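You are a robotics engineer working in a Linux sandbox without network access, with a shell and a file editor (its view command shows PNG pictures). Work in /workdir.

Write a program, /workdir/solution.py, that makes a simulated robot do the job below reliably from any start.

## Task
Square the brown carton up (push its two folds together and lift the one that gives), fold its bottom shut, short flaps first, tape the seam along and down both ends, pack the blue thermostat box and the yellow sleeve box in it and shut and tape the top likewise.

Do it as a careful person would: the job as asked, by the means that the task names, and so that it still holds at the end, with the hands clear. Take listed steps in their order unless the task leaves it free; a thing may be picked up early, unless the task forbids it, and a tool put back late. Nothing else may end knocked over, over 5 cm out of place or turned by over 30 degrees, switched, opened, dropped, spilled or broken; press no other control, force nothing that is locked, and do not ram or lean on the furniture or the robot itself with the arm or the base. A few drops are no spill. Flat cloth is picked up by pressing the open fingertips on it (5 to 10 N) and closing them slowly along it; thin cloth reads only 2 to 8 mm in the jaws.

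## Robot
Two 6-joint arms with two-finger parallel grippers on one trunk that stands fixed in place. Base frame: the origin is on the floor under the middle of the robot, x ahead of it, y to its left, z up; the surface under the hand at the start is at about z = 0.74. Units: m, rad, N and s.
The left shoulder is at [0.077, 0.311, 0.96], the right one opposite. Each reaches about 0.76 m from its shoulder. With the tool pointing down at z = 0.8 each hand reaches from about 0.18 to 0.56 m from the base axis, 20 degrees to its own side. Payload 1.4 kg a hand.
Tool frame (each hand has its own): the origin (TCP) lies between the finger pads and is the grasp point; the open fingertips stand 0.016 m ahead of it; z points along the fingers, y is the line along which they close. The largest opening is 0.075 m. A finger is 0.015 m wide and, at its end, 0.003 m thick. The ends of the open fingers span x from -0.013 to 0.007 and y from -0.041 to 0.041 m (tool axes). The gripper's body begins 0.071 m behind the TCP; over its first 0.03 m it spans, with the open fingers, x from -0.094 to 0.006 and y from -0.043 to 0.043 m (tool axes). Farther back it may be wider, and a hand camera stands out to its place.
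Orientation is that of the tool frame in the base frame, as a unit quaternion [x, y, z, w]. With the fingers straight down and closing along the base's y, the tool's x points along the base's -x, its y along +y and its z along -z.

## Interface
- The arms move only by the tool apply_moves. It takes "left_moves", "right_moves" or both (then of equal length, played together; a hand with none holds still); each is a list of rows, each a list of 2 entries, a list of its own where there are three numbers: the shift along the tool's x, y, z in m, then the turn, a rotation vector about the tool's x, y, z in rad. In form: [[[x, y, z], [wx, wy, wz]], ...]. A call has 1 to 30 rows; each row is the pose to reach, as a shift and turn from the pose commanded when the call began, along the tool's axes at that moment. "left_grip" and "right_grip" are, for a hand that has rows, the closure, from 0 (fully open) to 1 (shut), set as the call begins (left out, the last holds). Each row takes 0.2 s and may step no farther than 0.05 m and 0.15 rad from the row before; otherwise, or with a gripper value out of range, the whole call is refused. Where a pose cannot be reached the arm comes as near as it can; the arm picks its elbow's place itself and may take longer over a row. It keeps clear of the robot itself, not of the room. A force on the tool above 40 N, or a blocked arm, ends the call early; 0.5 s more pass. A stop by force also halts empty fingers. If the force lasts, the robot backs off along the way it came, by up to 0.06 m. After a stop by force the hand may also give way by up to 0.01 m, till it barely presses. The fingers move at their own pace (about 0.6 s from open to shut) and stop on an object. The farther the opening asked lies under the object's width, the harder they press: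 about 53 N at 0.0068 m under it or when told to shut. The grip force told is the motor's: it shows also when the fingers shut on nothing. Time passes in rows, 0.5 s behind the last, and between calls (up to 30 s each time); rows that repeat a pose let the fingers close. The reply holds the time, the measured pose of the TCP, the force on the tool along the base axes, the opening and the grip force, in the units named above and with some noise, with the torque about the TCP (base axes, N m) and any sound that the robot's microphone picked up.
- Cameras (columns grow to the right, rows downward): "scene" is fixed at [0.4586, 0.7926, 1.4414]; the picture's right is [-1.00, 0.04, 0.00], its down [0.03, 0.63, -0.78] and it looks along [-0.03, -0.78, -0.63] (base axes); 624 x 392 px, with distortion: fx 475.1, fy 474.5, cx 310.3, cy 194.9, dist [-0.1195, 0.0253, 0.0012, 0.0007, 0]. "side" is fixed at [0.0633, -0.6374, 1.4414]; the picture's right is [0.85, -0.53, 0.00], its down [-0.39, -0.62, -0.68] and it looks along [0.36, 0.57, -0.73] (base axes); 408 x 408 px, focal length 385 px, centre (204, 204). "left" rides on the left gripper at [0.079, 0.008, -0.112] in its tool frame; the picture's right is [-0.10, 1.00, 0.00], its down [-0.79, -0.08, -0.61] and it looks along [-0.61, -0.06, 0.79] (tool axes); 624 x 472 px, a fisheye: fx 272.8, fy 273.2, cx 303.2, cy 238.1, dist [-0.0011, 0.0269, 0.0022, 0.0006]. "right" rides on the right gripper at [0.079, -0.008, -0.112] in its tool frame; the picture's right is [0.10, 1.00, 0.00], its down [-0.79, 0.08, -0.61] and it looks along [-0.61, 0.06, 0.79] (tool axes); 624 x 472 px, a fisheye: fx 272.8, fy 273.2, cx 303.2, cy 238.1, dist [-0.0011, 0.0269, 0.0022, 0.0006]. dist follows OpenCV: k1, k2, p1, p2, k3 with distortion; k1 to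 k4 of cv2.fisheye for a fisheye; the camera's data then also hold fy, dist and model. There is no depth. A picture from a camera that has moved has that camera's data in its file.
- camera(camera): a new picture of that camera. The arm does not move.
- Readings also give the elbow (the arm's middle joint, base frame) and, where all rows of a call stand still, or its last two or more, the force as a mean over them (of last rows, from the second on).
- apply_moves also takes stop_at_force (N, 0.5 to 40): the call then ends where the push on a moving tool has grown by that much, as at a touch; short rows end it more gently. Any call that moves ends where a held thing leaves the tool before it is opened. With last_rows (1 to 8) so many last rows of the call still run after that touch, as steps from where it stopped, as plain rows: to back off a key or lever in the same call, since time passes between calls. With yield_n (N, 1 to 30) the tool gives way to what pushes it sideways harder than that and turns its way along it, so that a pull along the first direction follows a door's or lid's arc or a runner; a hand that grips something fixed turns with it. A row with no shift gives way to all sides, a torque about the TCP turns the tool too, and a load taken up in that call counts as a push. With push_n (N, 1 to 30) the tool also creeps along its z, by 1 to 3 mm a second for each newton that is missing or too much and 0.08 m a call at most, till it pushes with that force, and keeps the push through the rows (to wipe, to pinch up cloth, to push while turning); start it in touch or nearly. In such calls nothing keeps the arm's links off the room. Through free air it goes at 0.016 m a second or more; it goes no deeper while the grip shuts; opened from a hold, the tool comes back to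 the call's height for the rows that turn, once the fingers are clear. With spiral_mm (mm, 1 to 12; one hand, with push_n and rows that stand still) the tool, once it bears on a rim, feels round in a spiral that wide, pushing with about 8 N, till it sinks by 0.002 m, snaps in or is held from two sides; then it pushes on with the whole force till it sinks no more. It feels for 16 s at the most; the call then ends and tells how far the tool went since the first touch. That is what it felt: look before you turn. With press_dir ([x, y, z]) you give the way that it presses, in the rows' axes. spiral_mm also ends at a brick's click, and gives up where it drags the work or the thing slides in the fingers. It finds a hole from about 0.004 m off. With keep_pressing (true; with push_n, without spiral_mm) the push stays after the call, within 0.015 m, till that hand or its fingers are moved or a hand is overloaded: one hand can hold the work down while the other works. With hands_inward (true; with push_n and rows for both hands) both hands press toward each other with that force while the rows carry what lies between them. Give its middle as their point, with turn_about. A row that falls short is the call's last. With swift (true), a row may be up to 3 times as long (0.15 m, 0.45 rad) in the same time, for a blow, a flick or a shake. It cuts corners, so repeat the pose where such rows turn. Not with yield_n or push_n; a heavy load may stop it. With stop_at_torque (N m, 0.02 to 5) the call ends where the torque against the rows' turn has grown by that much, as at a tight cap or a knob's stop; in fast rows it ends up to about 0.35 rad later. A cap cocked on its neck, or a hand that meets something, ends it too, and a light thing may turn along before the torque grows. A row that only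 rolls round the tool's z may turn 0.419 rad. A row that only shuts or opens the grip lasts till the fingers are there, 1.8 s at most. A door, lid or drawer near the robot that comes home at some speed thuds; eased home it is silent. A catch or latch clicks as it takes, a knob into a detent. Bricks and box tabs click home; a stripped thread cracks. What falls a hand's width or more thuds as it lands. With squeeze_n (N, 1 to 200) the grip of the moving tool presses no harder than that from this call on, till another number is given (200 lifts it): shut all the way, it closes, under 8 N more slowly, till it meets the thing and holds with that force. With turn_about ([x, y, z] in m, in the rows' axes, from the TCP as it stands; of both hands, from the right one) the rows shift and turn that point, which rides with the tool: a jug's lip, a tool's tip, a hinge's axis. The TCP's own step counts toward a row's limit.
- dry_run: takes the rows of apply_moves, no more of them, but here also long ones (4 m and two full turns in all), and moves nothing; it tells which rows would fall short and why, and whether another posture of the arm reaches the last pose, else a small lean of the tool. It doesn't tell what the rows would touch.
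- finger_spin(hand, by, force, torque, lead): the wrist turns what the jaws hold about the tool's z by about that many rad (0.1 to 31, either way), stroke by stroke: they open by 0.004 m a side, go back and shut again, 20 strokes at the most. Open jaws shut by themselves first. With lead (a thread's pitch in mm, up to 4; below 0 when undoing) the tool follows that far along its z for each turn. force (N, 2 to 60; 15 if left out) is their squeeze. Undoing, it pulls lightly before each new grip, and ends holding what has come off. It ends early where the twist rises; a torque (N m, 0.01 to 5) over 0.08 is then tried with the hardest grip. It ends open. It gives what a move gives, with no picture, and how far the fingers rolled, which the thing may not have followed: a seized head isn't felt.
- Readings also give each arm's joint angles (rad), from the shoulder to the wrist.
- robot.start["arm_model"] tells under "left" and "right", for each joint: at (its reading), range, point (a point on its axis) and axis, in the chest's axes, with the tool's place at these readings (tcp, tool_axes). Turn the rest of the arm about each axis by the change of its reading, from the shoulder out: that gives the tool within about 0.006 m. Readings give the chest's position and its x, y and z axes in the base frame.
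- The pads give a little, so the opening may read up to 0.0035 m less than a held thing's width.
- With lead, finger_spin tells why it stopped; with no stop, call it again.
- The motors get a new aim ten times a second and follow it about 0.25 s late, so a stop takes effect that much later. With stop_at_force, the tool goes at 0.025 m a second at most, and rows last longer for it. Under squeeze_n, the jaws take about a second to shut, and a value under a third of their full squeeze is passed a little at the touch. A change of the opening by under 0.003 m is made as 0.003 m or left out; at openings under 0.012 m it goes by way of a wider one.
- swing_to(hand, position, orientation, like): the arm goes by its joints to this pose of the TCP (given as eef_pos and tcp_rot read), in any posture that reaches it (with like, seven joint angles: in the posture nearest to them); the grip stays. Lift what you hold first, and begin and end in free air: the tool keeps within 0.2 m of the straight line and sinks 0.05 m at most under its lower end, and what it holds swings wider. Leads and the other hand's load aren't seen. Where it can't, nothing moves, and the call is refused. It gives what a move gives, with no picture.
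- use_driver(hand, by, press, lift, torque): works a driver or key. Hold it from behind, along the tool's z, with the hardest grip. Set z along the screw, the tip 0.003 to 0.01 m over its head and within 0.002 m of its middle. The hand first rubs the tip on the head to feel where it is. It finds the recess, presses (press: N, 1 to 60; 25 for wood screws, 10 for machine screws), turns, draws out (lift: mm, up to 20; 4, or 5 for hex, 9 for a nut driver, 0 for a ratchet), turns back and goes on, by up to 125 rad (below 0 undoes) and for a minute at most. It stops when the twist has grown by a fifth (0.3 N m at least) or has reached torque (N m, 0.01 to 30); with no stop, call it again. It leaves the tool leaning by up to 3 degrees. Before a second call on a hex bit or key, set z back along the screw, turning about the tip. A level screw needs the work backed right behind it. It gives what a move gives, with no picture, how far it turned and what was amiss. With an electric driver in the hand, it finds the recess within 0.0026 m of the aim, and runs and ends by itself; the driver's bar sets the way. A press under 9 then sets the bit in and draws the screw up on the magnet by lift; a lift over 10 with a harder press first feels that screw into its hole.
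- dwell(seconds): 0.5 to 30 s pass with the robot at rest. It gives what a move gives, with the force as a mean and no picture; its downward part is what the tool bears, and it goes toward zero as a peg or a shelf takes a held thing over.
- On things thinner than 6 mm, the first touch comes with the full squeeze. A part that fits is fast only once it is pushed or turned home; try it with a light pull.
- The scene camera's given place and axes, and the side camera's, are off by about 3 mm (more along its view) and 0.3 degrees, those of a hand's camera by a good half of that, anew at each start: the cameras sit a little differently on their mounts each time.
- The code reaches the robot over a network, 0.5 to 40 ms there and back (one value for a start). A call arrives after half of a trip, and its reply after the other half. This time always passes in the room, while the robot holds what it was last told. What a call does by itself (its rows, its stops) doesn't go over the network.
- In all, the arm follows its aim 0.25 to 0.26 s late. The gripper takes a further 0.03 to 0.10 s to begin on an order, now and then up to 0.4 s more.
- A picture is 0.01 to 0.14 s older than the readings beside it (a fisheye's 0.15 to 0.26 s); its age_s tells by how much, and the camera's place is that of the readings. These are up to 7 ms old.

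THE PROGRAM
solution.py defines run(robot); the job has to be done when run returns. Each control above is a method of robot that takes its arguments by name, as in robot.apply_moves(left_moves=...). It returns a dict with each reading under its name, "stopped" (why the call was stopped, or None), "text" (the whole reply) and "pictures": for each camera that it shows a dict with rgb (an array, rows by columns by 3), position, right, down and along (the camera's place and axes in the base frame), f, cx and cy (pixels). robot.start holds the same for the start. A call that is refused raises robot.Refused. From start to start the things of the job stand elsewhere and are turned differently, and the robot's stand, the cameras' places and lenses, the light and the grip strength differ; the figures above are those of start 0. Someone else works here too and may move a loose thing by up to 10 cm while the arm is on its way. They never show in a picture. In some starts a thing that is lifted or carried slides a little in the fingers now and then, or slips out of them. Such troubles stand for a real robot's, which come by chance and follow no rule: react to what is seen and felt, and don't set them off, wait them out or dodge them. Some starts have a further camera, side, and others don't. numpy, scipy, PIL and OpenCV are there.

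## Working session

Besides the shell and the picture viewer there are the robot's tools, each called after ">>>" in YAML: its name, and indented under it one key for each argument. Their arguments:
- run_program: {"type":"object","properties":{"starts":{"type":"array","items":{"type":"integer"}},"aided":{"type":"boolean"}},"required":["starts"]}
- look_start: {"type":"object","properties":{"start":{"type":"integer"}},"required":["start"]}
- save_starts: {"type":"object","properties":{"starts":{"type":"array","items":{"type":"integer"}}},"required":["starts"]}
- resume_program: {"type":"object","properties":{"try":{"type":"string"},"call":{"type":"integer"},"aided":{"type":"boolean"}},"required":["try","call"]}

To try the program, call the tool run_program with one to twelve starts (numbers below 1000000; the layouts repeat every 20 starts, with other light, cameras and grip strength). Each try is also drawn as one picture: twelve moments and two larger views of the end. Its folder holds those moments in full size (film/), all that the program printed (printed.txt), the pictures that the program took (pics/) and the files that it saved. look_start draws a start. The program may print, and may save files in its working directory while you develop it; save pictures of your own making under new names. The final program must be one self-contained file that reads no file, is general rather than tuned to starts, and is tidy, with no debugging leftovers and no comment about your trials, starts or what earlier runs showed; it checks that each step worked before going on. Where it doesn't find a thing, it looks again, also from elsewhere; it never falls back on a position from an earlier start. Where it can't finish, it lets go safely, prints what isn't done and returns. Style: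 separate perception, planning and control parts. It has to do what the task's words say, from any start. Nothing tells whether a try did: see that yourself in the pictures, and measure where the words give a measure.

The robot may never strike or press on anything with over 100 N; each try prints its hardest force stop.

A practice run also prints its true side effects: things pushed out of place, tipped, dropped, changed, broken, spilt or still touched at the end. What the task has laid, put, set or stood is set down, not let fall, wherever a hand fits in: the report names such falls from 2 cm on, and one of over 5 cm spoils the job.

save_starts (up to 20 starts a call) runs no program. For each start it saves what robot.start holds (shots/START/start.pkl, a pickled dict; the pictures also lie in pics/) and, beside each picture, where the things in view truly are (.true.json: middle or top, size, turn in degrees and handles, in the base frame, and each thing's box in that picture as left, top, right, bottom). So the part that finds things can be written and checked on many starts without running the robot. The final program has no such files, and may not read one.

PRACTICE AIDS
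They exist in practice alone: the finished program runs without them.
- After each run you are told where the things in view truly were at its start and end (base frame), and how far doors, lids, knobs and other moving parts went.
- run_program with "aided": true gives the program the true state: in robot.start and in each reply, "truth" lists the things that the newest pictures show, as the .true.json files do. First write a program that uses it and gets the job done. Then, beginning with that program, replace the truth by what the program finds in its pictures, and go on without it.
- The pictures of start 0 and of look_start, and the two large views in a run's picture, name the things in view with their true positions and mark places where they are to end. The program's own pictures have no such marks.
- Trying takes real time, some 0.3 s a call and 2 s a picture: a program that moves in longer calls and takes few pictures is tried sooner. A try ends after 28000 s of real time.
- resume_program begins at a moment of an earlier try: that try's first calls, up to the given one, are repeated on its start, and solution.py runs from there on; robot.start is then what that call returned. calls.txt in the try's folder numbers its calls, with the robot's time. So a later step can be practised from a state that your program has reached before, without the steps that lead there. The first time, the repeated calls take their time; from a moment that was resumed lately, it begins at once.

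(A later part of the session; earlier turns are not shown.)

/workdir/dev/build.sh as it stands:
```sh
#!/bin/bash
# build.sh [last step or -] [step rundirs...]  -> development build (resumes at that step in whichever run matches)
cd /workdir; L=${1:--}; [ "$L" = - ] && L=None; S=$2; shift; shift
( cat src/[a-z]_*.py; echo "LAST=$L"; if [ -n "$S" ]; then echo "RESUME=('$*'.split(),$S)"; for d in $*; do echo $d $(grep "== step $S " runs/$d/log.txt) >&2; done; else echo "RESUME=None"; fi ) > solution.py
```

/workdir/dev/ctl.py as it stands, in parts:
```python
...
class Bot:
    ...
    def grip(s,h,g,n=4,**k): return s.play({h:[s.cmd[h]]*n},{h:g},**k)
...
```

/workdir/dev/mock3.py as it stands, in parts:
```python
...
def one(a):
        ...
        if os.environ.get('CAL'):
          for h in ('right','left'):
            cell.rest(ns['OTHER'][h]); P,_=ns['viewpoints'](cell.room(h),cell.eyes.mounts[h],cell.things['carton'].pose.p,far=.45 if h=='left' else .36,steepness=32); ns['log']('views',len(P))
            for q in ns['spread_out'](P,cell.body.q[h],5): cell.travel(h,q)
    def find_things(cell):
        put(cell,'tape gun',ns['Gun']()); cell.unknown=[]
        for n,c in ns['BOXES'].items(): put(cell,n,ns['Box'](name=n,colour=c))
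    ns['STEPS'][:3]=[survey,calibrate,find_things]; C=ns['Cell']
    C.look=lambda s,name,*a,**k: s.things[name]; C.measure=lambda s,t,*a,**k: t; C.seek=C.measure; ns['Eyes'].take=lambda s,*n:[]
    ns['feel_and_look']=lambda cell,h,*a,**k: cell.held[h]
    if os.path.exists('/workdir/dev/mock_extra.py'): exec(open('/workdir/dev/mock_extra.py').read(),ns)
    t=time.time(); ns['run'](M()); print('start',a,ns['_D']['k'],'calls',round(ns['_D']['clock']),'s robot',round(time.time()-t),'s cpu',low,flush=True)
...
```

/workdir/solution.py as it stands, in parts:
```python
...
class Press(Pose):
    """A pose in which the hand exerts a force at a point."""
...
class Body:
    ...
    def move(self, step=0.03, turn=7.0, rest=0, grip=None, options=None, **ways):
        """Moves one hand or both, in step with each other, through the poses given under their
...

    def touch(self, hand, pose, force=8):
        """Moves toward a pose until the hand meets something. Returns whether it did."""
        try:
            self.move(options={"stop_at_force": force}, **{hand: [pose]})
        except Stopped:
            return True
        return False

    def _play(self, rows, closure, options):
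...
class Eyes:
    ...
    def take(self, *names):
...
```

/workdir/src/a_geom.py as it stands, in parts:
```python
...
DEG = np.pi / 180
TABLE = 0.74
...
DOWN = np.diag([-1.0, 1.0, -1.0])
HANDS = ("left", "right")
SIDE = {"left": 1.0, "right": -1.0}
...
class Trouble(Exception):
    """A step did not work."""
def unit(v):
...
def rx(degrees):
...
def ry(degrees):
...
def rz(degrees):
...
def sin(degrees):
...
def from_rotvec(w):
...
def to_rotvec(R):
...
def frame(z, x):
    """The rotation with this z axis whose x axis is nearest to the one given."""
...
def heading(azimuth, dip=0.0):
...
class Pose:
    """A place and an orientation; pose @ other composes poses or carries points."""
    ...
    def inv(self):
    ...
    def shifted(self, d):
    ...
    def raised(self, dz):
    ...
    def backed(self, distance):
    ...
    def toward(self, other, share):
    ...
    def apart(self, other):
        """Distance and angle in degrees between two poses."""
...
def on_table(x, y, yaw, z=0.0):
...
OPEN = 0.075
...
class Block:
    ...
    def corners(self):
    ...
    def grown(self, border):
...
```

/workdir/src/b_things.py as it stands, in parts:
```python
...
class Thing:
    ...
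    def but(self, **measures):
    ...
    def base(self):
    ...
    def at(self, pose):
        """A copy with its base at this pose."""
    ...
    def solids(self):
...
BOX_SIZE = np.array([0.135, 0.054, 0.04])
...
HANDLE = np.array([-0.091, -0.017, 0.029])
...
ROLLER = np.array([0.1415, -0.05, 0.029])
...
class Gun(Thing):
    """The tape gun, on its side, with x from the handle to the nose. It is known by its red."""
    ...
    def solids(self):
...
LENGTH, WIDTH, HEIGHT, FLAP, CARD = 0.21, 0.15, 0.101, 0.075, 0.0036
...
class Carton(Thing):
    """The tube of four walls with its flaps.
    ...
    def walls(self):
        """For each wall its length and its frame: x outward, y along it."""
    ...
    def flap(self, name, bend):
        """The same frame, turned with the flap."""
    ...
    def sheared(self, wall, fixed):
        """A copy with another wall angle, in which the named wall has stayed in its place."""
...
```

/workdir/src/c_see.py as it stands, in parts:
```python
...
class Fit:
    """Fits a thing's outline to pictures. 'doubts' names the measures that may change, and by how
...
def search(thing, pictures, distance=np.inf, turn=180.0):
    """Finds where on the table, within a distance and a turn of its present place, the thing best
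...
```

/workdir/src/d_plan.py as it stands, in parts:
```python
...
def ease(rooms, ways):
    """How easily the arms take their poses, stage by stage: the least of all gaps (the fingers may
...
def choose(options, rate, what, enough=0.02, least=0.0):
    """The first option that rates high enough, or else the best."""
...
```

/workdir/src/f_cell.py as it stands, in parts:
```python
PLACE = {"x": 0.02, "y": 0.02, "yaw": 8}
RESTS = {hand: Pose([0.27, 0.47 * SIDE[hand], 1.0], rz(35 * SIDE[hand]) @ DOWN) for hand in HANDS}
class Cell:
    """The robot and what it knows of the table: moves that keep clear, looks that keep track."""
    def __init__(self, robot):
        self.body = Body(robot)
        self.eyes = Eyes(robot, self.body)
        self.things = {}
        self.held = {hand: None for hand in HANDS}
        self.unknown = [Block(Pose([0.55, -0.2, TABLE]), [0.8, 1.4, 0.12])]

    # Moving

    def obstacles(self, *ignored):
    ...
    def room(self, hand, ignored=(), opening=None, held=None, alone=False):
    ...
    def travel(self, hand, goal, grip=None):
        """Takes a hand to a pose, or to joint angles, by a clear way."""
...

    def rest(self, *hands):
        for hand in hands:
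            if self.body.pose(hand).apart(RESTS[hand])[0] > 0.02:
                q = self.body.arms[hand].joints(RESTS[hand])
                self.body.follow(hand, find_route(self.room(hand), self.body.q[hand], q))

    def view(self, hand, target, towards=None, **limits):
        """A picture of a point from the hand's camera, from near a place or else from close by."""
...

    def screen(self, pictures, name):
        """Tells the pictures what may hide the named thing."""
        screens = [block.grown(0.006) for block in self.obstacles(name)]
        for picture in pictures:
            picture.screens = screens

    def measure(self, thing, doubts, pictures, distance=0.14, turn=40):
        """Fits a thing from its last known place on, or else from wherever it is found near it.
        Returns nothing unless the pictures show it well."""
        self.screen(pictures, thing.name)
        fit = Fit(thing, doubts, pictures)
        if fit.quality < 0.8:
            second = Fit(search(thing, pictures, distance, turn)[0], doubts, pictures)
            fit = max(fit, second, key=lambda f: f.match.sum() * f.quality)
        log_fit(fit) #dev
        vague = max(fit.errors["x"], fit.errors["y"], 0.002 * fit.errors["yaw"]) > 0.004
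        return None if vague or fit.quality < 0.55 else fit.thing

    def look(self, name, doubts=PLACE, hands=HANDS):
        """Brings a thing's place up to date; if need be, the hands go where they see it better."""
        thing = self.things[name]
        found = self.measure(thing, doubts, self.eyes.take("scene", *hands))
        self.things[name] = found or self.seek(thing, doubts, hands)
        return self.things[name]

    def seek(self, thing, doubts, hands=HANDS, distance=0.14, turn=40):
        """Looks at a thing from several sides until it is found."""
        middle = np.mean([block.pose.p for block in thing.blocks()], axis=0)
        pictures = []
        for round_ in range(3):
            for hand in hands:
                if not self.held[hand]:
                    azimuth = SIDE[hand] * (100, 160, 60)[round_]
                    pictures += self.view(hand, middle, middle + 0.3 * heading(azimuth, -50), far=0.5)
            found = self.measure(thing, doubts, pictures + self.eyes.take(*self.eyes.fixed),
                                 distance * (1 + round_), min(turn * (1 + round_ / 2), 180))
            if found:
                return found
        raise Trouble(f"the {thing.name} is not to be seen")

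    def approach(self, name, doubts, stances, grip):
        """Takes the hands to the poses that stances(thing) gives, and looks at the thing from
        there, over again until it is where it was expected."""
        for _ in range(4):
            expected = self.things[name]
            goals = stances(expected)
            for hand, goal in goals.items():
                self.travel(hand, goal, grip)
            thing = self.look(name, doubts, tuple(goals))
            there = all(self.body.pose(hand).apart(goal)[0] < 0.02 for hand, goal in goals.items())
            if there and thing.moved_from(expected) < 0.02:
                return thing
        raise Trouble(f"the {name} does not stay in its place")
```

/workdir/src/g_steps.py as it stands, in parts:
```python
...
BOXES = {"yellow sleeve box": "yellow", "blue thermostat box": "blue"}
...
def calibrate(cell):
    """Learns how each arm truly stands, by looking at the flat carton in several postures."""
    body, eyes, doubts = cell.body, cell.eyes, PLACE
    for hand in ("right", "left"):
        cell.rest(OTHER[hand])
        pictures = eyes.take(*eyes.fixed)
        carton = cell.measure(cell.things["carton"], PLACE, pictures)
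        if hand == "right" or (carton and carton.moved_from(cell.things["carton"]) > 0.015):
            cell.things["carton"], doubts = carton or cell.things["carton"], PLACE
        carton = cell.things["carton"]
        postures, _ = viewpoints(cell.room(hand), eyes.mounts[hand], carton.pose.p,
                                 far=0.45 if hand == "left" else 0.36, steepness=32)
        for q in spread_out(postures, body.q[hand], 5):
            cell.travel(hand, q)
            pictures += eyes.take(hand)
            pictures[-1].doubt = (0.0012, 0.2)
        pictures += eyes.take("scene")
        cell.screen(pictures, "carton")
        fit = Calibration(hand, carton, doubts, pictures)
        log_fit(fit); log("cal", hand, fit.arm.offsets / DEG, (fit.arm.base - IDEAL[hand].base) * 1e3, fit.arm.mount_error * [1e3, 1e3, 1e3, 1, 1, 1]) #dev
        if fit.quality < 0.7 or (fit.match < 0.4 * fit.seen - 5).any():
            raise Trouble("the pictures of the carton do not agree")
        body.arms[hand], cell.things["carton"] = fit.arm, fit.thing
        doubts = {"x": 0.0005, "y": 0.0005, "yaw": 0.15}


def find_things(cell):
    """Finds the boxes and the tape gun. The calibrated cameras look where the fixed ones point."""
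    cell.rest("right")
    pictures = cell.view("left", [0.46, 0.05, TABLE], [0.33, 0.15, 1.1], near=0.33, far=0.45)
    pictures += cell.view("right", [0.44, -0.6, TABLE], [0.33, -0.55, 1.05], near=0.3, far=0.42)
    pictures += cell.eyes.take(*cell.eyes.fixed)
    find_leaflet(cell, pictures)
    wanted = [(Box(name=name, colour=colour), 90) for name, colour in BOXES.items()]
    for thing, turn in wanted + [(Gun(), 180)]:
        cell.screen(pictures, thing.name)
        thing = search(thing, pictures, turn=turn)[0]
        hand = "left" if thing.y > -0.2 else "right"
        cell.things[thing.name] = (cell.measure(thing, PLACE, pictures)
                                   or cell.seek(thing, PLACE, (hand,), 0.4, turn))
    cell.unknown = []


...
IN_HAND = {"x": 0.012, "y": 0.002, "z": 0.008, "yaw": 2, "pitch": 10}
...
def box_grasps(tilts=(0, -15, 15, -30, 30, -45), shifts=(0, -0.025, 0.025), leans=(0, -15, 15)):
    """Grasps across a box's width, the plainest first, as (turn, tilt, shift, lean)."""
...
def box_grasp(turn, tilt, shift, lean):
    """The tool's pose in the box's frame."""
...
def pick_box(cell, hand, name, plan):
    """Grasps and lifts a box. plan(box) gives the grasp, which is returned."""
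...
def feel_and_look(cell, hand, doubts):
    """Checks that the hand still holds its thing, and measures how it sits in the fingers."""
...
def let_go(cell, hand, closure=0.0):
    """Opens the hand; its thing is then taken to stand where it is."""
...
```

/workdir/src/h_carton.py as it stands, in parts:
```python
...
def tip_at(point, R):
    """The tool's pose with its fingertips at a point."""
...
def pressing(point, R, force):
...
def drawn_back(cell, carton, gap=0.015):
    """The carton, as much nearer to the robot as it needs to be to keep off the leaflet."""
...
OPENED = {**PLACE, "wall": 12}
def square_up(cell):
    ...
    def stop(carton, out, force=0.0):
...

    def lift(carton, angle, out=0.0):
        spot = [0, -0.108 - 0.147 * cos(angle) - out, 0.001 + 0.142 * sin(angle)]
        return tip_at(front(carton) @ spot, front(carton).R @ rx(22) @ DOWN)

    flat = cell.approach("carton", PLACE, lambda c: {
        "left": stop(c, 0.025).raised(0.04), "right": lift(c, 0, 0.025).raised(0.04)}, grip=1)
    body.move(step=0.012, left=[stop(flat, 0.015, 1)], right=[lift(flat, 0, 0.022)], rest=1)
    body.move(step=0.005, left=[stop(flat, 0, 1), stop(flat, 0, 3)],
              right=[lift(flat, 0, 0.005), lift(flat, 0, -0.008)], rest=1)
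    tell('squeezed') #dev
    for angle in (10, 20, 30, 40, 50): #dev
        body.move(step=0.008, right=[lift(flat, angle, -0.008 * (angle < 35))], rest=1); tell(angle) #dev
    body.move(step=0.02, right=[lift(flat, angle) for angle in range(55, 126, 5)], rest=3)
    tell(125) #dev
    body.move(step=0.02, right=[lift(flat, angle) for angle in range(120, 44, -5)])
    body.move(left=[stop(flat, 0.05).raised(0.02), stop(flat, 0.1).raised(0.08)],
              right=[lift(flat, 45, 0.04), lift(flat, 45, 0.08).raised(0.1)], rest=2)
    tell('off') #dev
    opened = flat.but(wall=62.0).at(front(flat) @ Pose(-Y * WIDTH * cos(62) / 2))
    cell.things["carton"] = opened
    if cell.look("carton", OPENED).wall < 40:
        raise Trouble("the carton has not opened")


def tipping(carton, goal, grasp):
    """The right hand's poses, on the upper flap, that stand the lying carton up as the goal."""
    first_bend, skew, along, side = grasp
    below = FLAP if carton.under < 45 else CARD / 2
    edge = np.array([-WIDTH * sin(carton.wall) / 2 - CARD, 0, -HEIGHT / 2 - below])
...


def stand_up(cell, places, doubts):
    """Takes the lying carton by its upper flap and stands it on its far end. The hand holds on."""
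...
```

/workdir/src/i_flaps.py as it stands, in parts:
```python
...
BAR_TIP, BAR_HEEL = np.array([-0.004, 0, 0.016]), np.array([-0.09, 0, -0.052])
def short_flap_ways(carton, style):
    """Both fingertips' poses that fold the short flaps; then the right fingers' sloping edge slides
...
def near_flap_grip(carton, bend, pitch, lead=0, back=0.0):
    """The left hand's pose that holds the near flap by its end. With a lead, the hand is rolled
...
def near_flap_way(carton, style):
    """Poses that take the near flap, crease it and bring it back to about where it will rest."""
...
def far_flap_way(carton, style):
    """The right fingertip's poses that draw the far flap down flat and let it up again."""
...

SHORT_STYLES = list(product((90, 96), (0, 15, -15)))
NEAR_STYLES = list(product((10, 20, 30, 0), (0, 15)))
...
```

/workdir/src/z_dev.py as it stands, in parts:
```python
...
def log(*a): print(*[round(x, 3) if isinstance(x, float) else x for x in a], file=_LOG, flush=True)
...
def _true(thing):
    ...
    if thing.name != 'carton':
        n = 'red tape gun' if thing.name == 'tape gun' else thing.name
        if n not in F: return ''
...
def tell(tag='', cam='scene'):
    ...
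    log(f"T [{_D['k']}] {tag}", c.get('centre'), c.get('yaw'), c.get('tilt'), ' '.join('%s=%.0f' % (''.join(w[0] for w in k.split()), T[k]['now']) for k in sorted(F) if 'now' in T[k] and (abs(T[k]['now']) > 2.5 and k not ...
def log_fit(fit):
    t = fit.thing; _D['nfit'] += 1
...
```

```bash
cd /workdir; python3 - <<'E'
import re
p='src/f_cell.py'; s=open(p).read()
s=s.replace('''        self.held = {hand: None for hand in HANDS}
''','''        self.held = {hand: None for hand in HANDS}
        self.engaged = set()
        self.packed, self.gun_home = [], None
''')
s=s.replace('''    def rest(self, *hands):
        for hand in hands:
            if self.body.pose(hand).apart(RESTS[hand])[0] > 0.02:''','''    def rest(self, *hands):
        for hand in hands:
            if hand not in self.engaged and self.body.pose(hand).apart(RESTS[hand])[0] > 0.02:''')
a=s.index("    def screen(")
s=s[:a]+'''    def screen(self, pictures, name):
        """Tells the pictures what may hide the named thing."""
        blocks = self.obstacles(name)
        for hand, held in self.held.items():
            if held:
                blocks += held.but(origin=self.body.pose(hand)).solids()
        for picture in pictures:
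            picture.screens = [block.grown(0.006) for block in blocks]

    def measure(self, guesses, doubts, pictures, distance=0.14, turn=40):
        """Fits the best of some guesses at a thing, from where they are or else from wherever they
        are found near there. Returns nothing unless the pictures show it well."""
        self.screen(pictures, guesses[0].name)
        fits = []
        for searched, guess in product((False, True), guesses):
            if not fits or fits[-1].quality < 0.8:
                start = search(guess, pictures, distance, turn)[0] if searched else guess
                fits.append(Fit(start, doubts, pictures))
        fit = max(fits, key=lambda f: f.match.sum() * f.quality)
        log_fit(fit) #dev
        vague = max(fit.errors["x"], fit.errors["y"], 0.002 * fit.errors["yaw"]) > 0.004
        return None if vague or fit.quality < 0.55 else fit.thing

    def look(self, name, doubts=PLACE, hands=HANDS, others=()):
        """Brings a thing up to date, which may also have become one of the others. If need be,
        the hands go where they see it better."""
        guesses = [self.things[name], *others]
        found = self.measure(guesses, doubts, self.eyes.take("scene", *hands))
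        self.things[name] = found or self.seek(guesses, doubts, hands)
        return self.things[name]

    def seek(self, guesses, doubts, hands=HANDS, distance=0.14, turn=40):
        """Looks for a thing from several sides until it is found."""
        middle = np.mean([block.pose.p for block in guesses[0].blocks()], axis=0)
        free = [hand for hand in HANDS if not self.held[hand] and hand not in self.engaged]
        pictures = []
        for round_, azimuth in enumerate((100, 160, 60)):
            for hand in [hand for hand in hands if hand in free] or free:
                place = middle + 0.3 * heading(SIDE[hand] * azimuth, -50)
                pictures += self.view(hand, middle, place, far=0.5)
            found = self.measure(guesses, doubts, pictures + self.eyes.take(*self.eyes.fixed),
                                 distance * (1 + round_), min(turn * (1 + round_ / 2), 180))
            if found:
                return found
        raise Trouble(f"the {guesses[0].name} is not to be seen")

'''+s[s.index("    def approach("):]
s=s.replace("def approach(self, name, doubts, stances, grip):","def approach(self, name, doubts, stances, grip, hands=None):").replace("self.look(name, doubts, tuple(goals))","self.look(name, doubts, hands or tuple(goals))")
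open(p,'w').write(s)

p='src/g_steps.py'; s=open(p).read()
s=s.replace('cell.measure(cell.things["carton"], PLACE, pictures)','cell.measure([cell.things["carton"]], PLACE, pictures)')
s=s.replace("cell.measure(thing, PLACE, pictures)","cell.measure([thing], PLACE, pictures)").replace("cell.seek(thing,","cell.seek([thing],")
open(p,'w').write(s)

p='src/e_control.py'; s=open(p).read()
s=s.replace('''    def touch(self, hand, pose, force=8):
        """Moves toward a pose until the hand meets something. Returns whether it did."""
        try:
            self.move(options={"stop_at_force": force}, **{hand: [pose]})
        except Stopped:
            return True
        return False
''','''    def relax(self, hand):
        """Stops a hand from straining against what it holds."""
        self.move(rest=1, **{hand: [self.pose(hand)]})
''')
open(p,'w').write(s)

p='src/h_carton.py'; s=open(p).read()
a=s.index("    body.move(step=0.005, left=[stop(flat, 0, 1)"); b=s.index("def tipping")
s=s[:a]+'''    body.move(step=0.005, left=[stop(flat, 0, 1), stop(flat, 0, 3)],
              right=[lift(flat, 0, 0.005), lift(flat, 0, -0.008)], rest=1)
    arc = [lift(flat, angle, -np.interp(angle, (0, 25, 50, 75), (0.008, 0.035, 0.02, 0)))
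           for angle in range(5, 126, 5)]
    body.move(step=0.01, right=arc[:10])
    tell(50) #dev
    body.move(step=0.02, right=arc[10:], rest=3)
    tell(125) #dev
    body.move(step=0.02, right=[lift(flat, angle) for angle in range(120, 44, -5)])
    body.move(left=[stop(flat, 0.05).raised(0.02), stop(flat, 0.1).raised(0.08)],
              right=[lift(flat, 45, 0.04), lift(flat, 45, 0.08).raised(0.1)], rest=2)
    cell.things["carton"] = flat.sheared(58.0, "near")
    if cell.look("carton", OPENED, others=[flat]).wall < 40:
        raise Trouble("the carton has not opened")


'''+s[b:]
a=s.index("def stand_up")
s=s[:a]+'''def stand_up(cell, places):
    """Takes the lying carton by its upper flap and stands it on its far end, so that it will be at
    one of the places (x, y, yaw) once it is square. The hand holds on."""
    body, plans = cell.body, []

    def ways(carton, place, grasp):
        goal = carton.but(lying=False, wall=90.0, x=place[0], y=place[1], yaw=place[2])
        goal = goal.sheared(carton.wall, "far")
        poses = tipping(carton, goal, grasp)
        low = poses[0].raised(0.012 - 0.06 * sin(grasp[0]))
        return goal, [low.shifted(-0.04 * carton.base.R[:, 0]), low] + poses

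    def rate(carton, place, grasp):
        way = ways(carton, place, grasp)[1]
        return min(ease(cell.rooms("carton", opening=OPEN), {"right": way[:3]}),
                   ease(cell.rooms("carton"), {"right": way[3:]}))

    def stances(carton):
        options = product(places, product((32, 45, 55), (30, 15, 0, 45), (0.035, 0), (-1, 1)))
        plans.append(choose(options, lambda o: rate(carton, *o), "stand the carton up", 0.022))
        log("tip plan", plans[-1]) #dev
        return {"right": ways(carton, *plans[-1])[1][0]}

    doubts = OPENED if cell.things["carton"].under < 45 else PLACE
    goal, way = ways(cell.approach("carton", doubts, stances, grip=0), *plans[-1])
    body.move(step=0.01, right=way[:3])
    if not pinch_card(cell, "right"):
        raise Trouble("the upper flap is not between the fingers")
    body.move(step=0.012, turn=2.5, right=way[3:], rest=3)
    body.relax("right")
    cell.things["carton"] = goal


def pinch_card(cell, hand):
    """Shuts a hand on a flap. Returns whether it has it."""
    cell.body.grip([hand], 1, rows=6)
    cell.engaged.add(hand)
    return 0.0012 < cell.body.opening[hand] < 0.012


def release_card(cell, hand):
    """Opens a hand on a flap and draws it off along its fingers."""
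    body = cell.body
    pose = body.pose(hand)
    body.move(grip=0.6, rest=3, **{hand: [pose]})
    body.move(step=0.012, rest=2, **{hand: [pose.backed(0.06)]})
    cell.engaged.discard(hand)


STANDING = {**PLACE, "wall": 10, "sway": 3, "near": 8, "left": 8, "far": 8, "right": 8}


def true_up(cell):
    """While the right hand holds the far flap, the left fingertip pushes the near wall along until
    the carton stays square."""
    body = cell.body

    def push(carton, wall, style, out=0.0):
        point = carton.sheared(wall, "far").walls()["left"][1] @ [0.005 + out, 0.05, 0.03]
        return tip_at(point, carton.base.R @ frame(heading(*style), -X))

    def way(carton, goal, style):
        return [push(carton, carton.wall, style, 0.035)] + [
            push(carton, wall, style) for wall in np.linspace(carton.wall, goal, 6)]

    def style(carton):
        held = [body.pose("right")] * 7
        return choose(product((-80, -65, -50), (35, 25, 45)), lambda s: ease(
            cell.rooms("carton"), {"left": way(carton, 115, s), "right": held}), "square the carton")

    carton = cell.approach("carton", STANDING, lambda c: {"left": way(c, 90, style(c))[0]}, 1, HANDS)
    chosen, goal = style(carton), 96.0
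    for _ in range(5):
        if carton.wall > 87:
            return
        poses = way(carton, goal, chosen)
        body.move(step=0.01, left=poses, rest=3)
        tell(f'pushed {goal:.0f}') #dev
        body.move(step=0.012, left=[push(carton, wall, chosen) for wall in np.linspace(goal, 75, 3)]
                  + [push(carton, 75, chosen, 0.03)], rest=2)
        cell.things["carton"] = carton.sheared(max(carton.wall, 80), "far")
        carton = cell.look("carton", STANDING)
        goal = min(goal + 4 + 1.5 * (90 - carton.wall), 133)
    if carton.wall < 78:
        raise Trouble("the carton does not stay square")


def stand_bottom_up(cell):
    stand_up(cell, [(0.345, -0.08, 9), (0.345, -0.1, 6)])
    tell('stood') #dev
    true_up(cell)
    release_card(cell, "right")
    tell('free') #dev


def turn_over(cell):
    """Takes the carton, which stands on its top flaps, between two fingertips. They hold its end
    walls near one side, so that it swings round as it is lifted, and lay it down."""
    body = cell.body
    lying = drawn_back(cell, Carton(lying=True, under=90.0, x=0.42, y=-0.06))
    first = Carton(x=lying.x - 0.03, y=lying.y)

    def squeeze(hand, middle, yaw, pitch, force=0.0, out=0.0):
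        outward = rz(yaw) @ Y * SIDE[hand]
        R = rz(yaw) @ ry(-pitch) @ frame([0, -SIDE[hand], -1], -X)
        return pressing(middle + outward * (LENGTH / 2 + 0.004 + out), R, -force * outward)

    def middle(carton):
        return carton.pose @ [-0.045, 0, -0.009]

    def drag(carton, hand, pitch):
        near = [squeeze(hand, middle(carton), carton.yaw, pitch, 0, out) for out in (0.035, 0.005)]
        return near + [squeeze(hand, middle(carton) + share * (middle(first) - middle(carton)),
                               (1 - share) * carton.yaw, pitch + share * (35 - pitch), 7)
                       for share in np.linspace(0, 1, 5)]

    def pitch(carton, hand):
        return choose((35, 20, 5, 50), lambda p: ease(cell.rooms("carton"), {hand: drag(carton, hand, p)}),
                      "turn the carton over")

    carton = cell.approach("carton", SHUT, lambda c: {
        hand: drag(c, hand, pitch(c, hand))[0] for hand in HANDS}, grip=1)
    ways = {hand: drag(carton, hand, pitch(carton, hand)) for hand in HANDS}
    body.move(step=0.006, rest=2, **{hand: way[:3] for hand, way in ways.items()})
    body.move(step=0.012, turn=3, **{hand: way[3:] for hand, way in ways.items()})
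    tell('dragged') #dev
    laid = lying.pose @ [0.045, 0, 0.009]
    top = np.array([laid[0], laid[1], TABLE + 0.182])
    swing = (((middle(first) + top) / 2, 25), (top, 10), (laid, 0))
    body.move(step=0.008, rest=2, **{hand: [squeeze(hand, at, 0, p, 8) for at, p in swing[:2]] for hand in HANDS}); tell('top') #dev
    body.move(step=0.008, rest=2, **{hand: [squeeze(hand, at, 0, p, 8) for at, p in swing[2:]] for hand in HANDS})
    body.move(step=0.015, rest=2, **{hand: [squeeze(hand, laid, 0, 0, 0, 0.04),
                                            squeeze(hand, laid + 0.08 * Z, 0, 15, 0, 0.08)]
                                     for hand in HANDS})
    cell.things["carton"] = lying
    if not cell.look("carton", PLACE, others=[carton.at(first.base)]).lying:
        raise Trouble("the carton has not swung round")


def stand_upright(cell):
    stand_up(cell, [(0.35, -0.04, 15), (0.35, -0.05, 12)])
    release_card(cell, "right")
    cell.look("carton", UPRIGHT, ("right",))


SHUT = {**PLACE, "sway": 3}
UPRIGHT = {**PLACE, "near": 8, "left": 8, "far": 8, "right": 8}


def free_measures(carton):
    """What may have changed about a standing carton."""
    return STANDING if carton.under < 45 else UPRIGHT
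'''
open(p,'w').write(s)

p='src/i_flaps.py'; s=open(p).read()
a=s.index("SHORT_STYLES =")
s=s[:a]+'''def plan_flaps(cell, carton):
    """The ways for the short flaps and the near flap, and the style of the grip on that."""
    shut, wide = cell.rooms("carton"), cell.rooms("carton", opening=OPEN)

    def rate_short(style):
        return min(ease(shut, {hand: way}) for hand, way in short_flap_ways(carton, style).items())

    def rate_near(style):
        way = near_flap_way(carton, style)
        return min(ease(wide, {"left": way[:2]}), ease(shut, {"left": way[2:]}))

    short = choose(product((90, 96), (0, 15, -15)), rate_short, "fold the short flaps")
    near = choose(product((10, 20, 30, 0), (0, 15)), rate_near, "fold the near flap")
    return short_flap_ways(carton, short), near


def fold_short_flaps(cell):
    """Folds the short flaps and leaves the right hand lying across them."""
    body = cell.body
    carton = cell.approach("carton", free_measures(cell.things["carton"]), lambda c: {
        hand: way[0] for hand, way in plan_flaps(cell, c)[0].items()}, grip=1)
    ways = plan_flaps(cell, carton)[0]
    body.move(step=0.009, **{hand: way[:9] for hand, way in ways.items()}); tell('short') #dev
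    body.move(step=0.009, **{hand: way[9:11] for hand, way in ways.items()}); tell('slid') #dev
    body.move(step=0.009, rest=2, **{hand: way[11:] for hand, way in ways.items()}); tell('bar') #dev
    cell.things["carton"] = carton.but(left=90.0, right=90.0)
    cell.engaged.add("right")


def take_near_flap(cell):
    """Grips the near flap with the left hand. Returns the poses that crease it, and the style."""
    doubts = {**free_measures(cell.things["carton"]), "left": 0.1, "right": 0.1}
    carton = cell.approach("carton", doubts, lambda c: {
        "left": near_flap_way(c, plan_flaps(cell, c)[1])[0]}, grip=0)
    style = plan_flaps(cell, carton)[1]
    way = near_flap_way(carton, style)
    cell.body.move(step=0.01, left=way[:2])
    if not pinch_card(cell, "left"):
        raise Trouble("the near flap is not between the fingers")
    return way[2:], style[0]


def fold_far_flap(cell):
    body = cell.body

    def way(carton):
        left = body.pose("left")

        def rate(style):
            poses = far_flap_way(carton, style)
            return ease(cell.rooms("carton"), {"left": [left] * len(poses), "right": poses})

        return far_flap_way(carton, choose(product((0, 10, 20), (20, 35, 45)), rate, "fold the far flap"))

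    doubts = {**free_measures(cell.things["carton"]), "left": 0.1, "right": 0.1}
    carton = cell.approach("carton", doubts, lambda c: {"right": way(c)[0]}, grip=1)
    poses = way(carton)
    body.move(step=0.01, right=poses[:11], rest=4)
    tell('far down') #dev
    body.move(step=0.012, right=poses[11:], rest=2)
    cell.things["carton"] = carton.but(far=44.0)


def carry(cell, place, pitch):
    """Slides the carton to a place by its near flap, which the left hand holds."""
    carton = cell.things["carton"]
    goal = carton.at(place)
    start, end = (near_flap_grip(c, 44, pitch) for c in (carton, goal))
    cell.body.move(step=0.012, turn=3, rest=3, left=[start.raised(0.004), end.raised(0.004), end])
    cell.things["carton"] = goal


def fold_flaps(cell):
    """Folds the short flaps, creases the long ones over them, and brings the carton to where its
    seam can be taped."""
    body = cell.body
    fold_short_flaps(cell)
    way, pitch = take_near_flap(cell)
    body.move(step=0.01, turn=5, left=way[:2], rest=2); tell('near 38') #dev
    bar = body.pose("right")
    body.move(step=0.015, right=[bar.raised(0.02), bar.backed(0.12).raised(0.02)]); tell('bar off') #dev
    cell.engaged.discard("right")
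    body.move(step=0.01, turn=5, left=way[2:-2], rest=4)
    tell('near down') #dev
    body.move(step=0.01, turn=5, left=way[-2:])
    cell.things["carton"] = cell.things["carton"].but(near=44.0)
    fold_far_flap(cell)
    tell('far up') #dev
    cell.rest("right")
    carry(cell, taping_place(cell, pitch), pitch)
    release_card(cell, "left")
    tell('carried') #dev
'''
open(p,'w').write(s)
E
cat > src/j_tape.py <<'E'


# ---------------------------------------------------------------------------------------------
# The job: tape
# ---------------------------------------------------------------------------------------------

GUN_WEIGHT, GUN_CENTRE = 5.0, np.array([0.018, 0, 0.029])
GUN_IN_HAND = {"x": 0.008, "y": 0.002, "z": 0.005, "yaw": 2, "pitch": 8, "roll": 2}
# The gun is moved with the camera toward its handle's end, and used with the camera toward its nose.
MOVING_GRASP = Pose([-0.064, HANDLE[1], 0.026], frame(heading(0, 62), -X))
WORKING_GRASP = Pose([-0.064, HANDLE[1], 0.024], frame(heading(0, 76), X))


def grasp_ease(cell, base, grasp):
    pose = base @ grasp
    return ease(cell.rooms("tape gun", opening=OPEN), {"right": [pose, pose.backed(0.07)]})


def grip_gun(cell, grasp):
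    body = cell.body
    gun = cell.approach("tape gun", PLACE, lambda g: {"right": (g.base @ grasp).backed(0.07)}, 0)
    cell.gun_home = cell.gun_home or gun.base
    pose = gun.base @ grasp
    body.move(step=0.015, rest=2, right=[pose.backed(0.03), pose])
    body.grip(["right"], 1, rows=6)
    if abs(body.opening["right"] - 0.021) > 0.006:
        raise Trouble("the tape gun's handle is not between the fingers")
    held = cell.held["right"] = cell.things.pop("tape gun").but(origin=Pose()).at(grasp.inv())
    body.carried["right"] = [(GUN_WEIGHT, held.base @ GUN_CENTRE)]
    return gun.base


def set_gun_down(cell, place):
    """Lowers the gun from just above a place, and lets go."""
    body = cell.body
    held = feel_and_look(cell, "right", GUN_IN_HAND)
    pose = place @ held.base.inv()
    body.move(step=0.006, rest=2, right=[pose.raised(0.012), pose])
    body.carried["right"] = []
    body.move(step=0.006, right=[pose])
    let_go(cell, "right")
    body.move(step=0.02, rest=2, right=[pose.backed(0.07)])
    return cell.look("tape gun", hands=("right",))


def move_gun(cell, place):
    start = grip_gun(cell, MOVING_GRASP)
    way = [start.toward(place, share).raised(0.014) @ MOVING_GRASP for share in np.linspace(0, 1, 4)]
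    cell.body.move(step=0.012, turn=4, rest=2, right=way)
    return set_gun_down(cell, place)


def lay_gun_ready(cell):
    """Turns the gun on the table until the hand can take it the way that it is used."""
    for _ in range(3):
        gun = cell.look("tape gun", hands=("right",))
        if grasp_ease(cell, gun.base, WORKING_GRASP) > 0.01:
            return
        spots = sorted(product(np.arange(0.36, 0.5, 0.03), np.arange(-0.64, -0.5, 0.03), (35, 45, 55)),
                       key=lambda s: np.hypot(s[0] - gun.x, s[1] - gun.y) + 0.001 * s[2])
        spot = choose(spots, lambda s: min(grasp_ease(cell, on_table(*s), grasp)
                                           for grasp in (MOVING_GRASP, WORKING_GRASP)), "turn the tape gun")
        move_gun(cell, on_table(*spot))
    raise Trouble("the tape gun does not lie so that it can be used")


def put_gun_back(cell):
    for _ in range(3):
        if cell.gun_home is None:
            return
        distance, angle = cell.things["tape gun"].base.apart(cell.gun_home)
        if distance < 0.015 and angle < 10:
            return
        move_gun(cell, cell.gun_home)
    raise Trouble("the tape gun is not back in its place")


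# The roller's path, as (along the seam, above the rim, lean of the gun, push along, push down).
END, TOP, DEPTH = LENGTH / 2 + CARD + 0.012, CARD / 2 + 0.012, 0.06
WAITING = (-END - 0.04, 0.02, 10, 0, 0)
ONTO_FIRST_END = [(-END - 0.025, -DEPTH, 10, 0, 0), (-END, -DEPTH, 10, 0, 0), (-END, -DEPTH, 10, 5, 0)]
UP_FIRST_END = [(-END, -0.005, 10, 5, 0)]
FIRST_HALF = [(-END, 0.01, 10, 3, 0), (-0.113, 0.024, 10, 2, 0), (-0.097, 0.024, 10, 0, 0),
              (-0.092, TOP, 10, 1, 4), (-0.04, TOP, 0, 1, 4), (0, TOP, -5, 1, 4)]
SECOND_HALF = [(0.04, TOP, 15, 0, 4), (0.095, TOP, 52, 0, 4), (0.105, TOP, 52, 0, 3),
               (0.117, TOP, 52, 0, 0), (END + 0.005, 0.006, 52, 0, 0), (END + 0.003, -0.005, 52, 0, 0),
               (END, -0.008, 52, -4, 0), (END, -DEPTH, 52, -4, 0)]
CUTTING = [(END, -DEPTH, 33, -4, 0)]
LEAVING = [(END + 0.02, -0.04, 33, 0, 0), (END + 0.02, 0.04, 20, 0, 0), (0.05, 0.05, 10, 0, 0),
           (-END - 0.04, 0.05, 10, 0, 0)]
NOSE_DOWN = np.array([[0, 0, -1.0], [0, -1, 0], [-1, 0, 0]])


def roller_way(carton, held, path):
    """The right hand's poses that take the roller of the gun it holds along a path."""
    rim, way = carton.rim, []
    for y, z, lean, along, down in path:
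        R, roller = rim.R @ rx(-lean) @ NOSE_DOWN, rim @ [0, y, z]
        pose = Pose(roller - R @ ROLLER, R) @ held.base.inv()
        way.append(Press(pose, rim.R @ [0, along, -down], roller))
    return way


def holding(carton, height, force=0.0):
    """The left fingers' sloping edge across the seam, ahead of the roller."""
    R, point = carton.rim.R @ frame(heading(-160, 56), Z), carton.rim @ [0, 0.06, height]
    return Press(Pose(point - R @ (BAR_TIP + BAR_HEEL) / 2, R), -force * Z, point)


def keeping(carton, height, force=0.0):
    """The left fingertip on the far flap, beside the roller's path."""
    R = carton.rim.R @ frame(heading(-168, 58), Z) @ rz(-29)
    return pressing(carton.rim @ [0.056, 0.072, height], R, -force * Z)


def taping_ease(cell, carton):
    held = Gun(origin=Pose()).at(WORKING_GRASP.inv())
    rooms = {"left": cell.room("left", ["carton"], 0.0, alone=True),
             "right": cell.room("right", ["carton"], 0.022, held, alone=True)}
    first = roller_way(carton, held, [WAITING, ONTO_FIRST_END[0], FIRST_HALF[-1]])
    last = roller_way(carton, held, [*SECOND_HALF[:2], SECOND_HALF[4], SECOND_HALF[-1], *CUTTING])
    left = [holding(carton, 0.075)] + [holding(carton, 0)] * 2 + [keeping(carton, 0)] * len(last)
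    return ease(rooms, {"left": left, "right": first + last})


def taping_place(cell, pitch):
    carton = cell.things["carton"].but(near=44.0, far=44.0)
    rooms = cell.rooms("carton")

    def rate(spot):
        there = carton.at(on_table(*spot))
        if drawn_back(cell, there).x < there.x:
            return -1
        leaving = [near_flap_grip(there, 44, pitch, back=back) for back in (0, 0.06)]
        return min(taping_ease(cell, there), ease(rooms, {"left": leaving}))

    spots = product(np.arange(0.4, 0.33, -0.015), np.arange(-0.18, -0.03, 0.02), range(30, 51, 4))
    return on_table(*choose(spots, rate, "tape the carton", 0.03))


def hold_flaps_shut(cell):
    body = cell.body
    doubts = {**free_measures(cell.things["carton"]), "left": 0.1, "right": 0.1}
    cell.view("right", cell.things["carton"].rim.p, cell.things["carton"].rim @ [-0.03, -0.27, 0.13])
    carton = cell.approach("carton", doubts, lambda c: {"left": holding(c, 0.085)}, 1, HANDS)
    way = [holding(carton, *stage) for stage in ((0.065, 0), (0.05, 2), (0.035, 6), (0.02, 10), (0.002, 14))]
    body.move(step=0.008, rest=3, left=way)
    cell.engaged.add("left")
    cell.things["carton"] = carton.but(near=90.0, far=90.0)
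    return cell.look("carton", {**doubts, "near": 4, "far": 4})


def lay_tape(cell, carton):
    """Rolls the tape up one end, along the seam and down the other end, and cuts it there."""
    body = cell.body
    cell.travel("right", roller_way(carton, cell.held["right"], [WAITING])[0])
    held = feel_and_look(cell, "right", GUN_IN_HAND)

    def roll(path, step=0.005, rest=0):
        body.heard = ""
        body.move(step=step, turn=3, rest=rest, right=roller_way(carton, held, path))
        tell_gun(carton, path[-1]) #dev
        return body.heard

    roll([WAITING] + ONTO_FIRST_END[:1], 0.015)
    roll(ONTO_FIRST_END[1:], rest=3)
    if "rip" not in roll(UP_FIRST_END):
        raise Trouble("the tape does not catch on the carton")
    roll(FIRST_HALF, 0.006)
    body.move(step=0.012, rest=2, left=[holding(carton, 0.002), holding(carton, 0.025), keeping(carton, 0.025),
                                        keeping(carton, 0.003), keeping(carton, 0.003, 10)])
    roll(SECOND_HALF[:2]) #dev
    roll(SECOND_HALF[2:])
    if "snap" not in roll(CUTTING, rest=3):
        raise Trouble("the tape has not been cut")
    body.move(step=0.015, right=roller_way(carton, held, LEAVING[:1]))
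    body.move(step=0.015, left=[keeping(carton, 0.003), keeping(carton, 0.05).shifted(0.02 * carton.rim.R[:, 0])])
    cell.engaged.discard("left")
    body.move(step=0.02, right=roller_way(carton, held, LEAVING[1:]))


def tape_seam(cell):
    lay_gun_ready(cell)
    carton = hold_flaps_shut(cell)
    place = grip_gun(cell, WORKING_GRASP)
    cell.body.move(step=0.015, right=[place.raised(0.06) @ WORKING_GRASP])
    lay_tape(cell, carton)
    cell.travel("right", place.raised(0.05) @ cell.held["right"].base.inv())
    set_gun_down(cell, place)


# ---------------------------------------------------------------------------------------------
# The job: packing
# ---------------------------------------------------------------------------------------------

def pack_box(cell, name):
    """Sets a box down in the middle of the carton, on the one before. The hand is as long as the
    carton, so it goes in upright and along the seam."""
    body, floor = cell.body, 2 * CARD + len(cell.packed) * BOX_SIZE[2]

    def plan(box):
        rooms = cell.rooms(name, opening=OPEN)
        return choose(box_grasps((0,), (0,), (0,)), lambda g: ease(rooms, {
            "left": [box.base @ box_grasp(*g)]}), f"take the {name}")

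    def inside(carton, height, tilt=0):
        return carton.base @ Pose([0, -0.008, height], rz(-90) @ ry(-tilt) @ DOWN)

    pick_box(cell, "left", name, plan)
    carton = cell.approach("carton", UPRIGHT, lambda c: {"left": inside(c, 0.245, 15)}, None, HANDS)
    held = feel_and_look(cell, "left", IN_HAND)
    lowest = held.blocks()[0].corners()[:, 2].max()
    way = [inside(carton, 0.245, 15), inside(carton, 0.15), inside(carton, floor + lowest + 0.001)]
    body.move(step=0.012, rest=3, left=way)
    tell('in') #dev
    let_go(cell, "left", 0.12)
    body.move(step=0.015, rest=2, left=way[1::-1])
    tell('out', 'left'); log(_D['truth'][name]) #dev
    cell.things.pop(name)
    cell.packed.append(name)


def pack(cell):
    middle = cell.things["carton"].rim.p
    cell.view("right", middle, middle + [0, -0.3, 0.22])
    for name in BOXES:
        if name not in cell.packed:
            pack_box(cell, name)


def clear_hands(cell):
    cell.rest(*HANDS)
E
cat > src/y_run.py <<'E'


STEPS = [survey, calibrate, find_things, clear_the_table, slide_into_place, square_up,
         stand_bottom_up, fold_flaps, tape_seam, turn_over, stand_upright, pack, fold_flaps,
         tape_seam, put_gun_back, clear_hands]


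def run(robot):
    cell = Cell(robot)
    for step in STEPS:
        step(cell)
E
python3 - <<'E'
p='/workdir/src/z_dev.py'; s=open(p).read()
s=s.replace("def log_fit(fit):","""def tell_gun(carton, stage):
    if 'mock' in _os.getcwd(): return
    tell(stage); T = _D['truth']; t = T['red tape gun']
    if 'red tape gun' not in _D['fresh']: return
    c = np.array(t['centre']); d = c - t['handles'][0]; Q = Q0 = carton.rim.R @ rx(-stage[2]) @ NOSE_DOWN
    for _ in range(3): Q = from_rotvec(np.cross(unit(Q @ [.0933, .017, 0]), unit(d))) @ Q
    w = [np.array(T[k]['centre']) for k in ('left wall', 'right wall')]; m = carton.rim.inv() @ np.mean(w, axis=0)
    log('   roller', np.round((carton.rim.inv() @ (c + Q @ [.1415, -.05, 0])) * 1e3), 'tilt', np.round(carton.rim.R.T @ to_rotvec(Q @ Q0.T) / DEG, 1), 'carton', np.round((m + Z * HEIGHT / 2) * 1e3))
def log_fit(fit):""")
open(p,'w').write(s)
p='/workdir/dev/mock3.py'; s=open(p).read()
s=s.replace("C.measure=lambda s,t,*a,**k: t;","C.measure=lambda s,t,*a,**k: t[0];")
open(p,'w').write(s)
E
cat > dev/mock_extra.py <<'E'
_true_up=true_up
def true_up(cell):
    look=Cell.look; n=[0]
    def fake(s,name,*a,**k):
        n[0]+=1
        if n[0]>1: s.things[name]=s.things[name].sheared(90.,'far')
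        return s.things[name]
    Cell.look=fake; _true_up(cell); Cell.look=look
def pinch_card(cell,hand): cell.body.grip([hand],1); cell.engaged.add(hand); return True
_D['truth']={n:0 for n in BOXES}
E
dev/build.sh; OMP_NUM_THREADS=1 python3 dev/mock3.py 19 4; grep -E "==|choose|!!|plan|reach" /tmp/mock/19/log.txt | tail -50 | cut -c1-150
```

```text
failed in fold_flaps Trouble('the arms have no room to tape the carton')
start 4 146 calls 449 s robot 12 s cpu {'margin': (0.01, 90), 'fixed': (0.003, 32, 'right'), 'arms': (0.007, 84)}
start 19 189 calls 597 s robot 15 s cpu {'margin': (0.01, 89), 'fixed': (0.02, 147, 'left'), 'arms': (0.004, 168)}
choose slide the carton (30, 75, 0) 0.032
choose slide the carton (-60, 60, 0) 0.032
choose slide the carton (30, 75, 0) 0.032
== step 5 square_up at call 21 t=52 real=0
== step 6 stand_bottom_up at call 29 t=74 real=0
choose stand the carton up  0.026
tip plan ((0.345, -0.08, 9), (32, 30, 0.035, -1))
choose square the carton (-80, 35) 0.042
choose square the carton (-80, 35) 0.042
== step 7 fold_flaps at call 41 t=110 real=2
choose fold the short flaps (90, 0) 0.017
choose fold the near flap (20, 0) 0.019
choose fold the short flaps (90, 0) 0.017
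choose fold the near flap (20, 0) 0.019
choose fold the short flaps (90, 0) 0.017
choose fold the near flap (20, 0) 0.019
choose fold the short flaps (90, 0) 0.017
choose fold the near flap (20, 0) 0.019
choose fold the far flap (10, 45) 0.027
choose fold the far flap (10, 45) 0.027
choose tape the carton (0.4, -0.06000000000000005, 42) 0.011
== step 8 tape_seam at call 60 t=174 real=5
choose turn the tape gun (0.4800000000000001, -0.58, 35) 0.033
== step 9 turn_over at call 96 t=296 real=6
choose turn the carton over  0.025
choose turn the carton over  0.022
choose turn the carton over  0.025
choose turn the carton over  0.022
== step 10 stand_upright at call 104 t=326 real=7
choose stand the carton up  0.031
tip plan ((0.35, -0.04, 15), (32, 30, 0.035, -1))
== step 11 pack at call 112 t=348 real=8
choose take the yellow sleeve box (0, 0, 0, 0) 0.036
choose take the blue thermostat box (0, 0, 0, 0) 0.036
== step 12 fold_flaps at call 129 t=396 real=10
choose fold the short flaps (90, 0) 0.02
choose fold the near flap (30, 0) 0.006
choose fold the short flaps (90, 0) 0.02
choose fold the near flap (30, 0) 0.006
choose fold the short flaps (90, 0) 0.02
choose fold the near flap (30, 0) 0.006
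choose fold the short flaps (90, 0) 0.02
choose fold the near flap (30, 0) 0.006
choose fold the far flap (10, 20) 0.024
choose fold the far flap (10, 20) 0.024
choose tape the carton (0.385, -0.10000000000000003, 34) 0.011
== step 13 tape_seam at call 149 t=462 real=13
== step 14 put_gun_back at call 178 t=569 real=14
== step 15 clear_hands at call 187 t=589 real=15
== step 16 end at call 189 t=597 real=15
```

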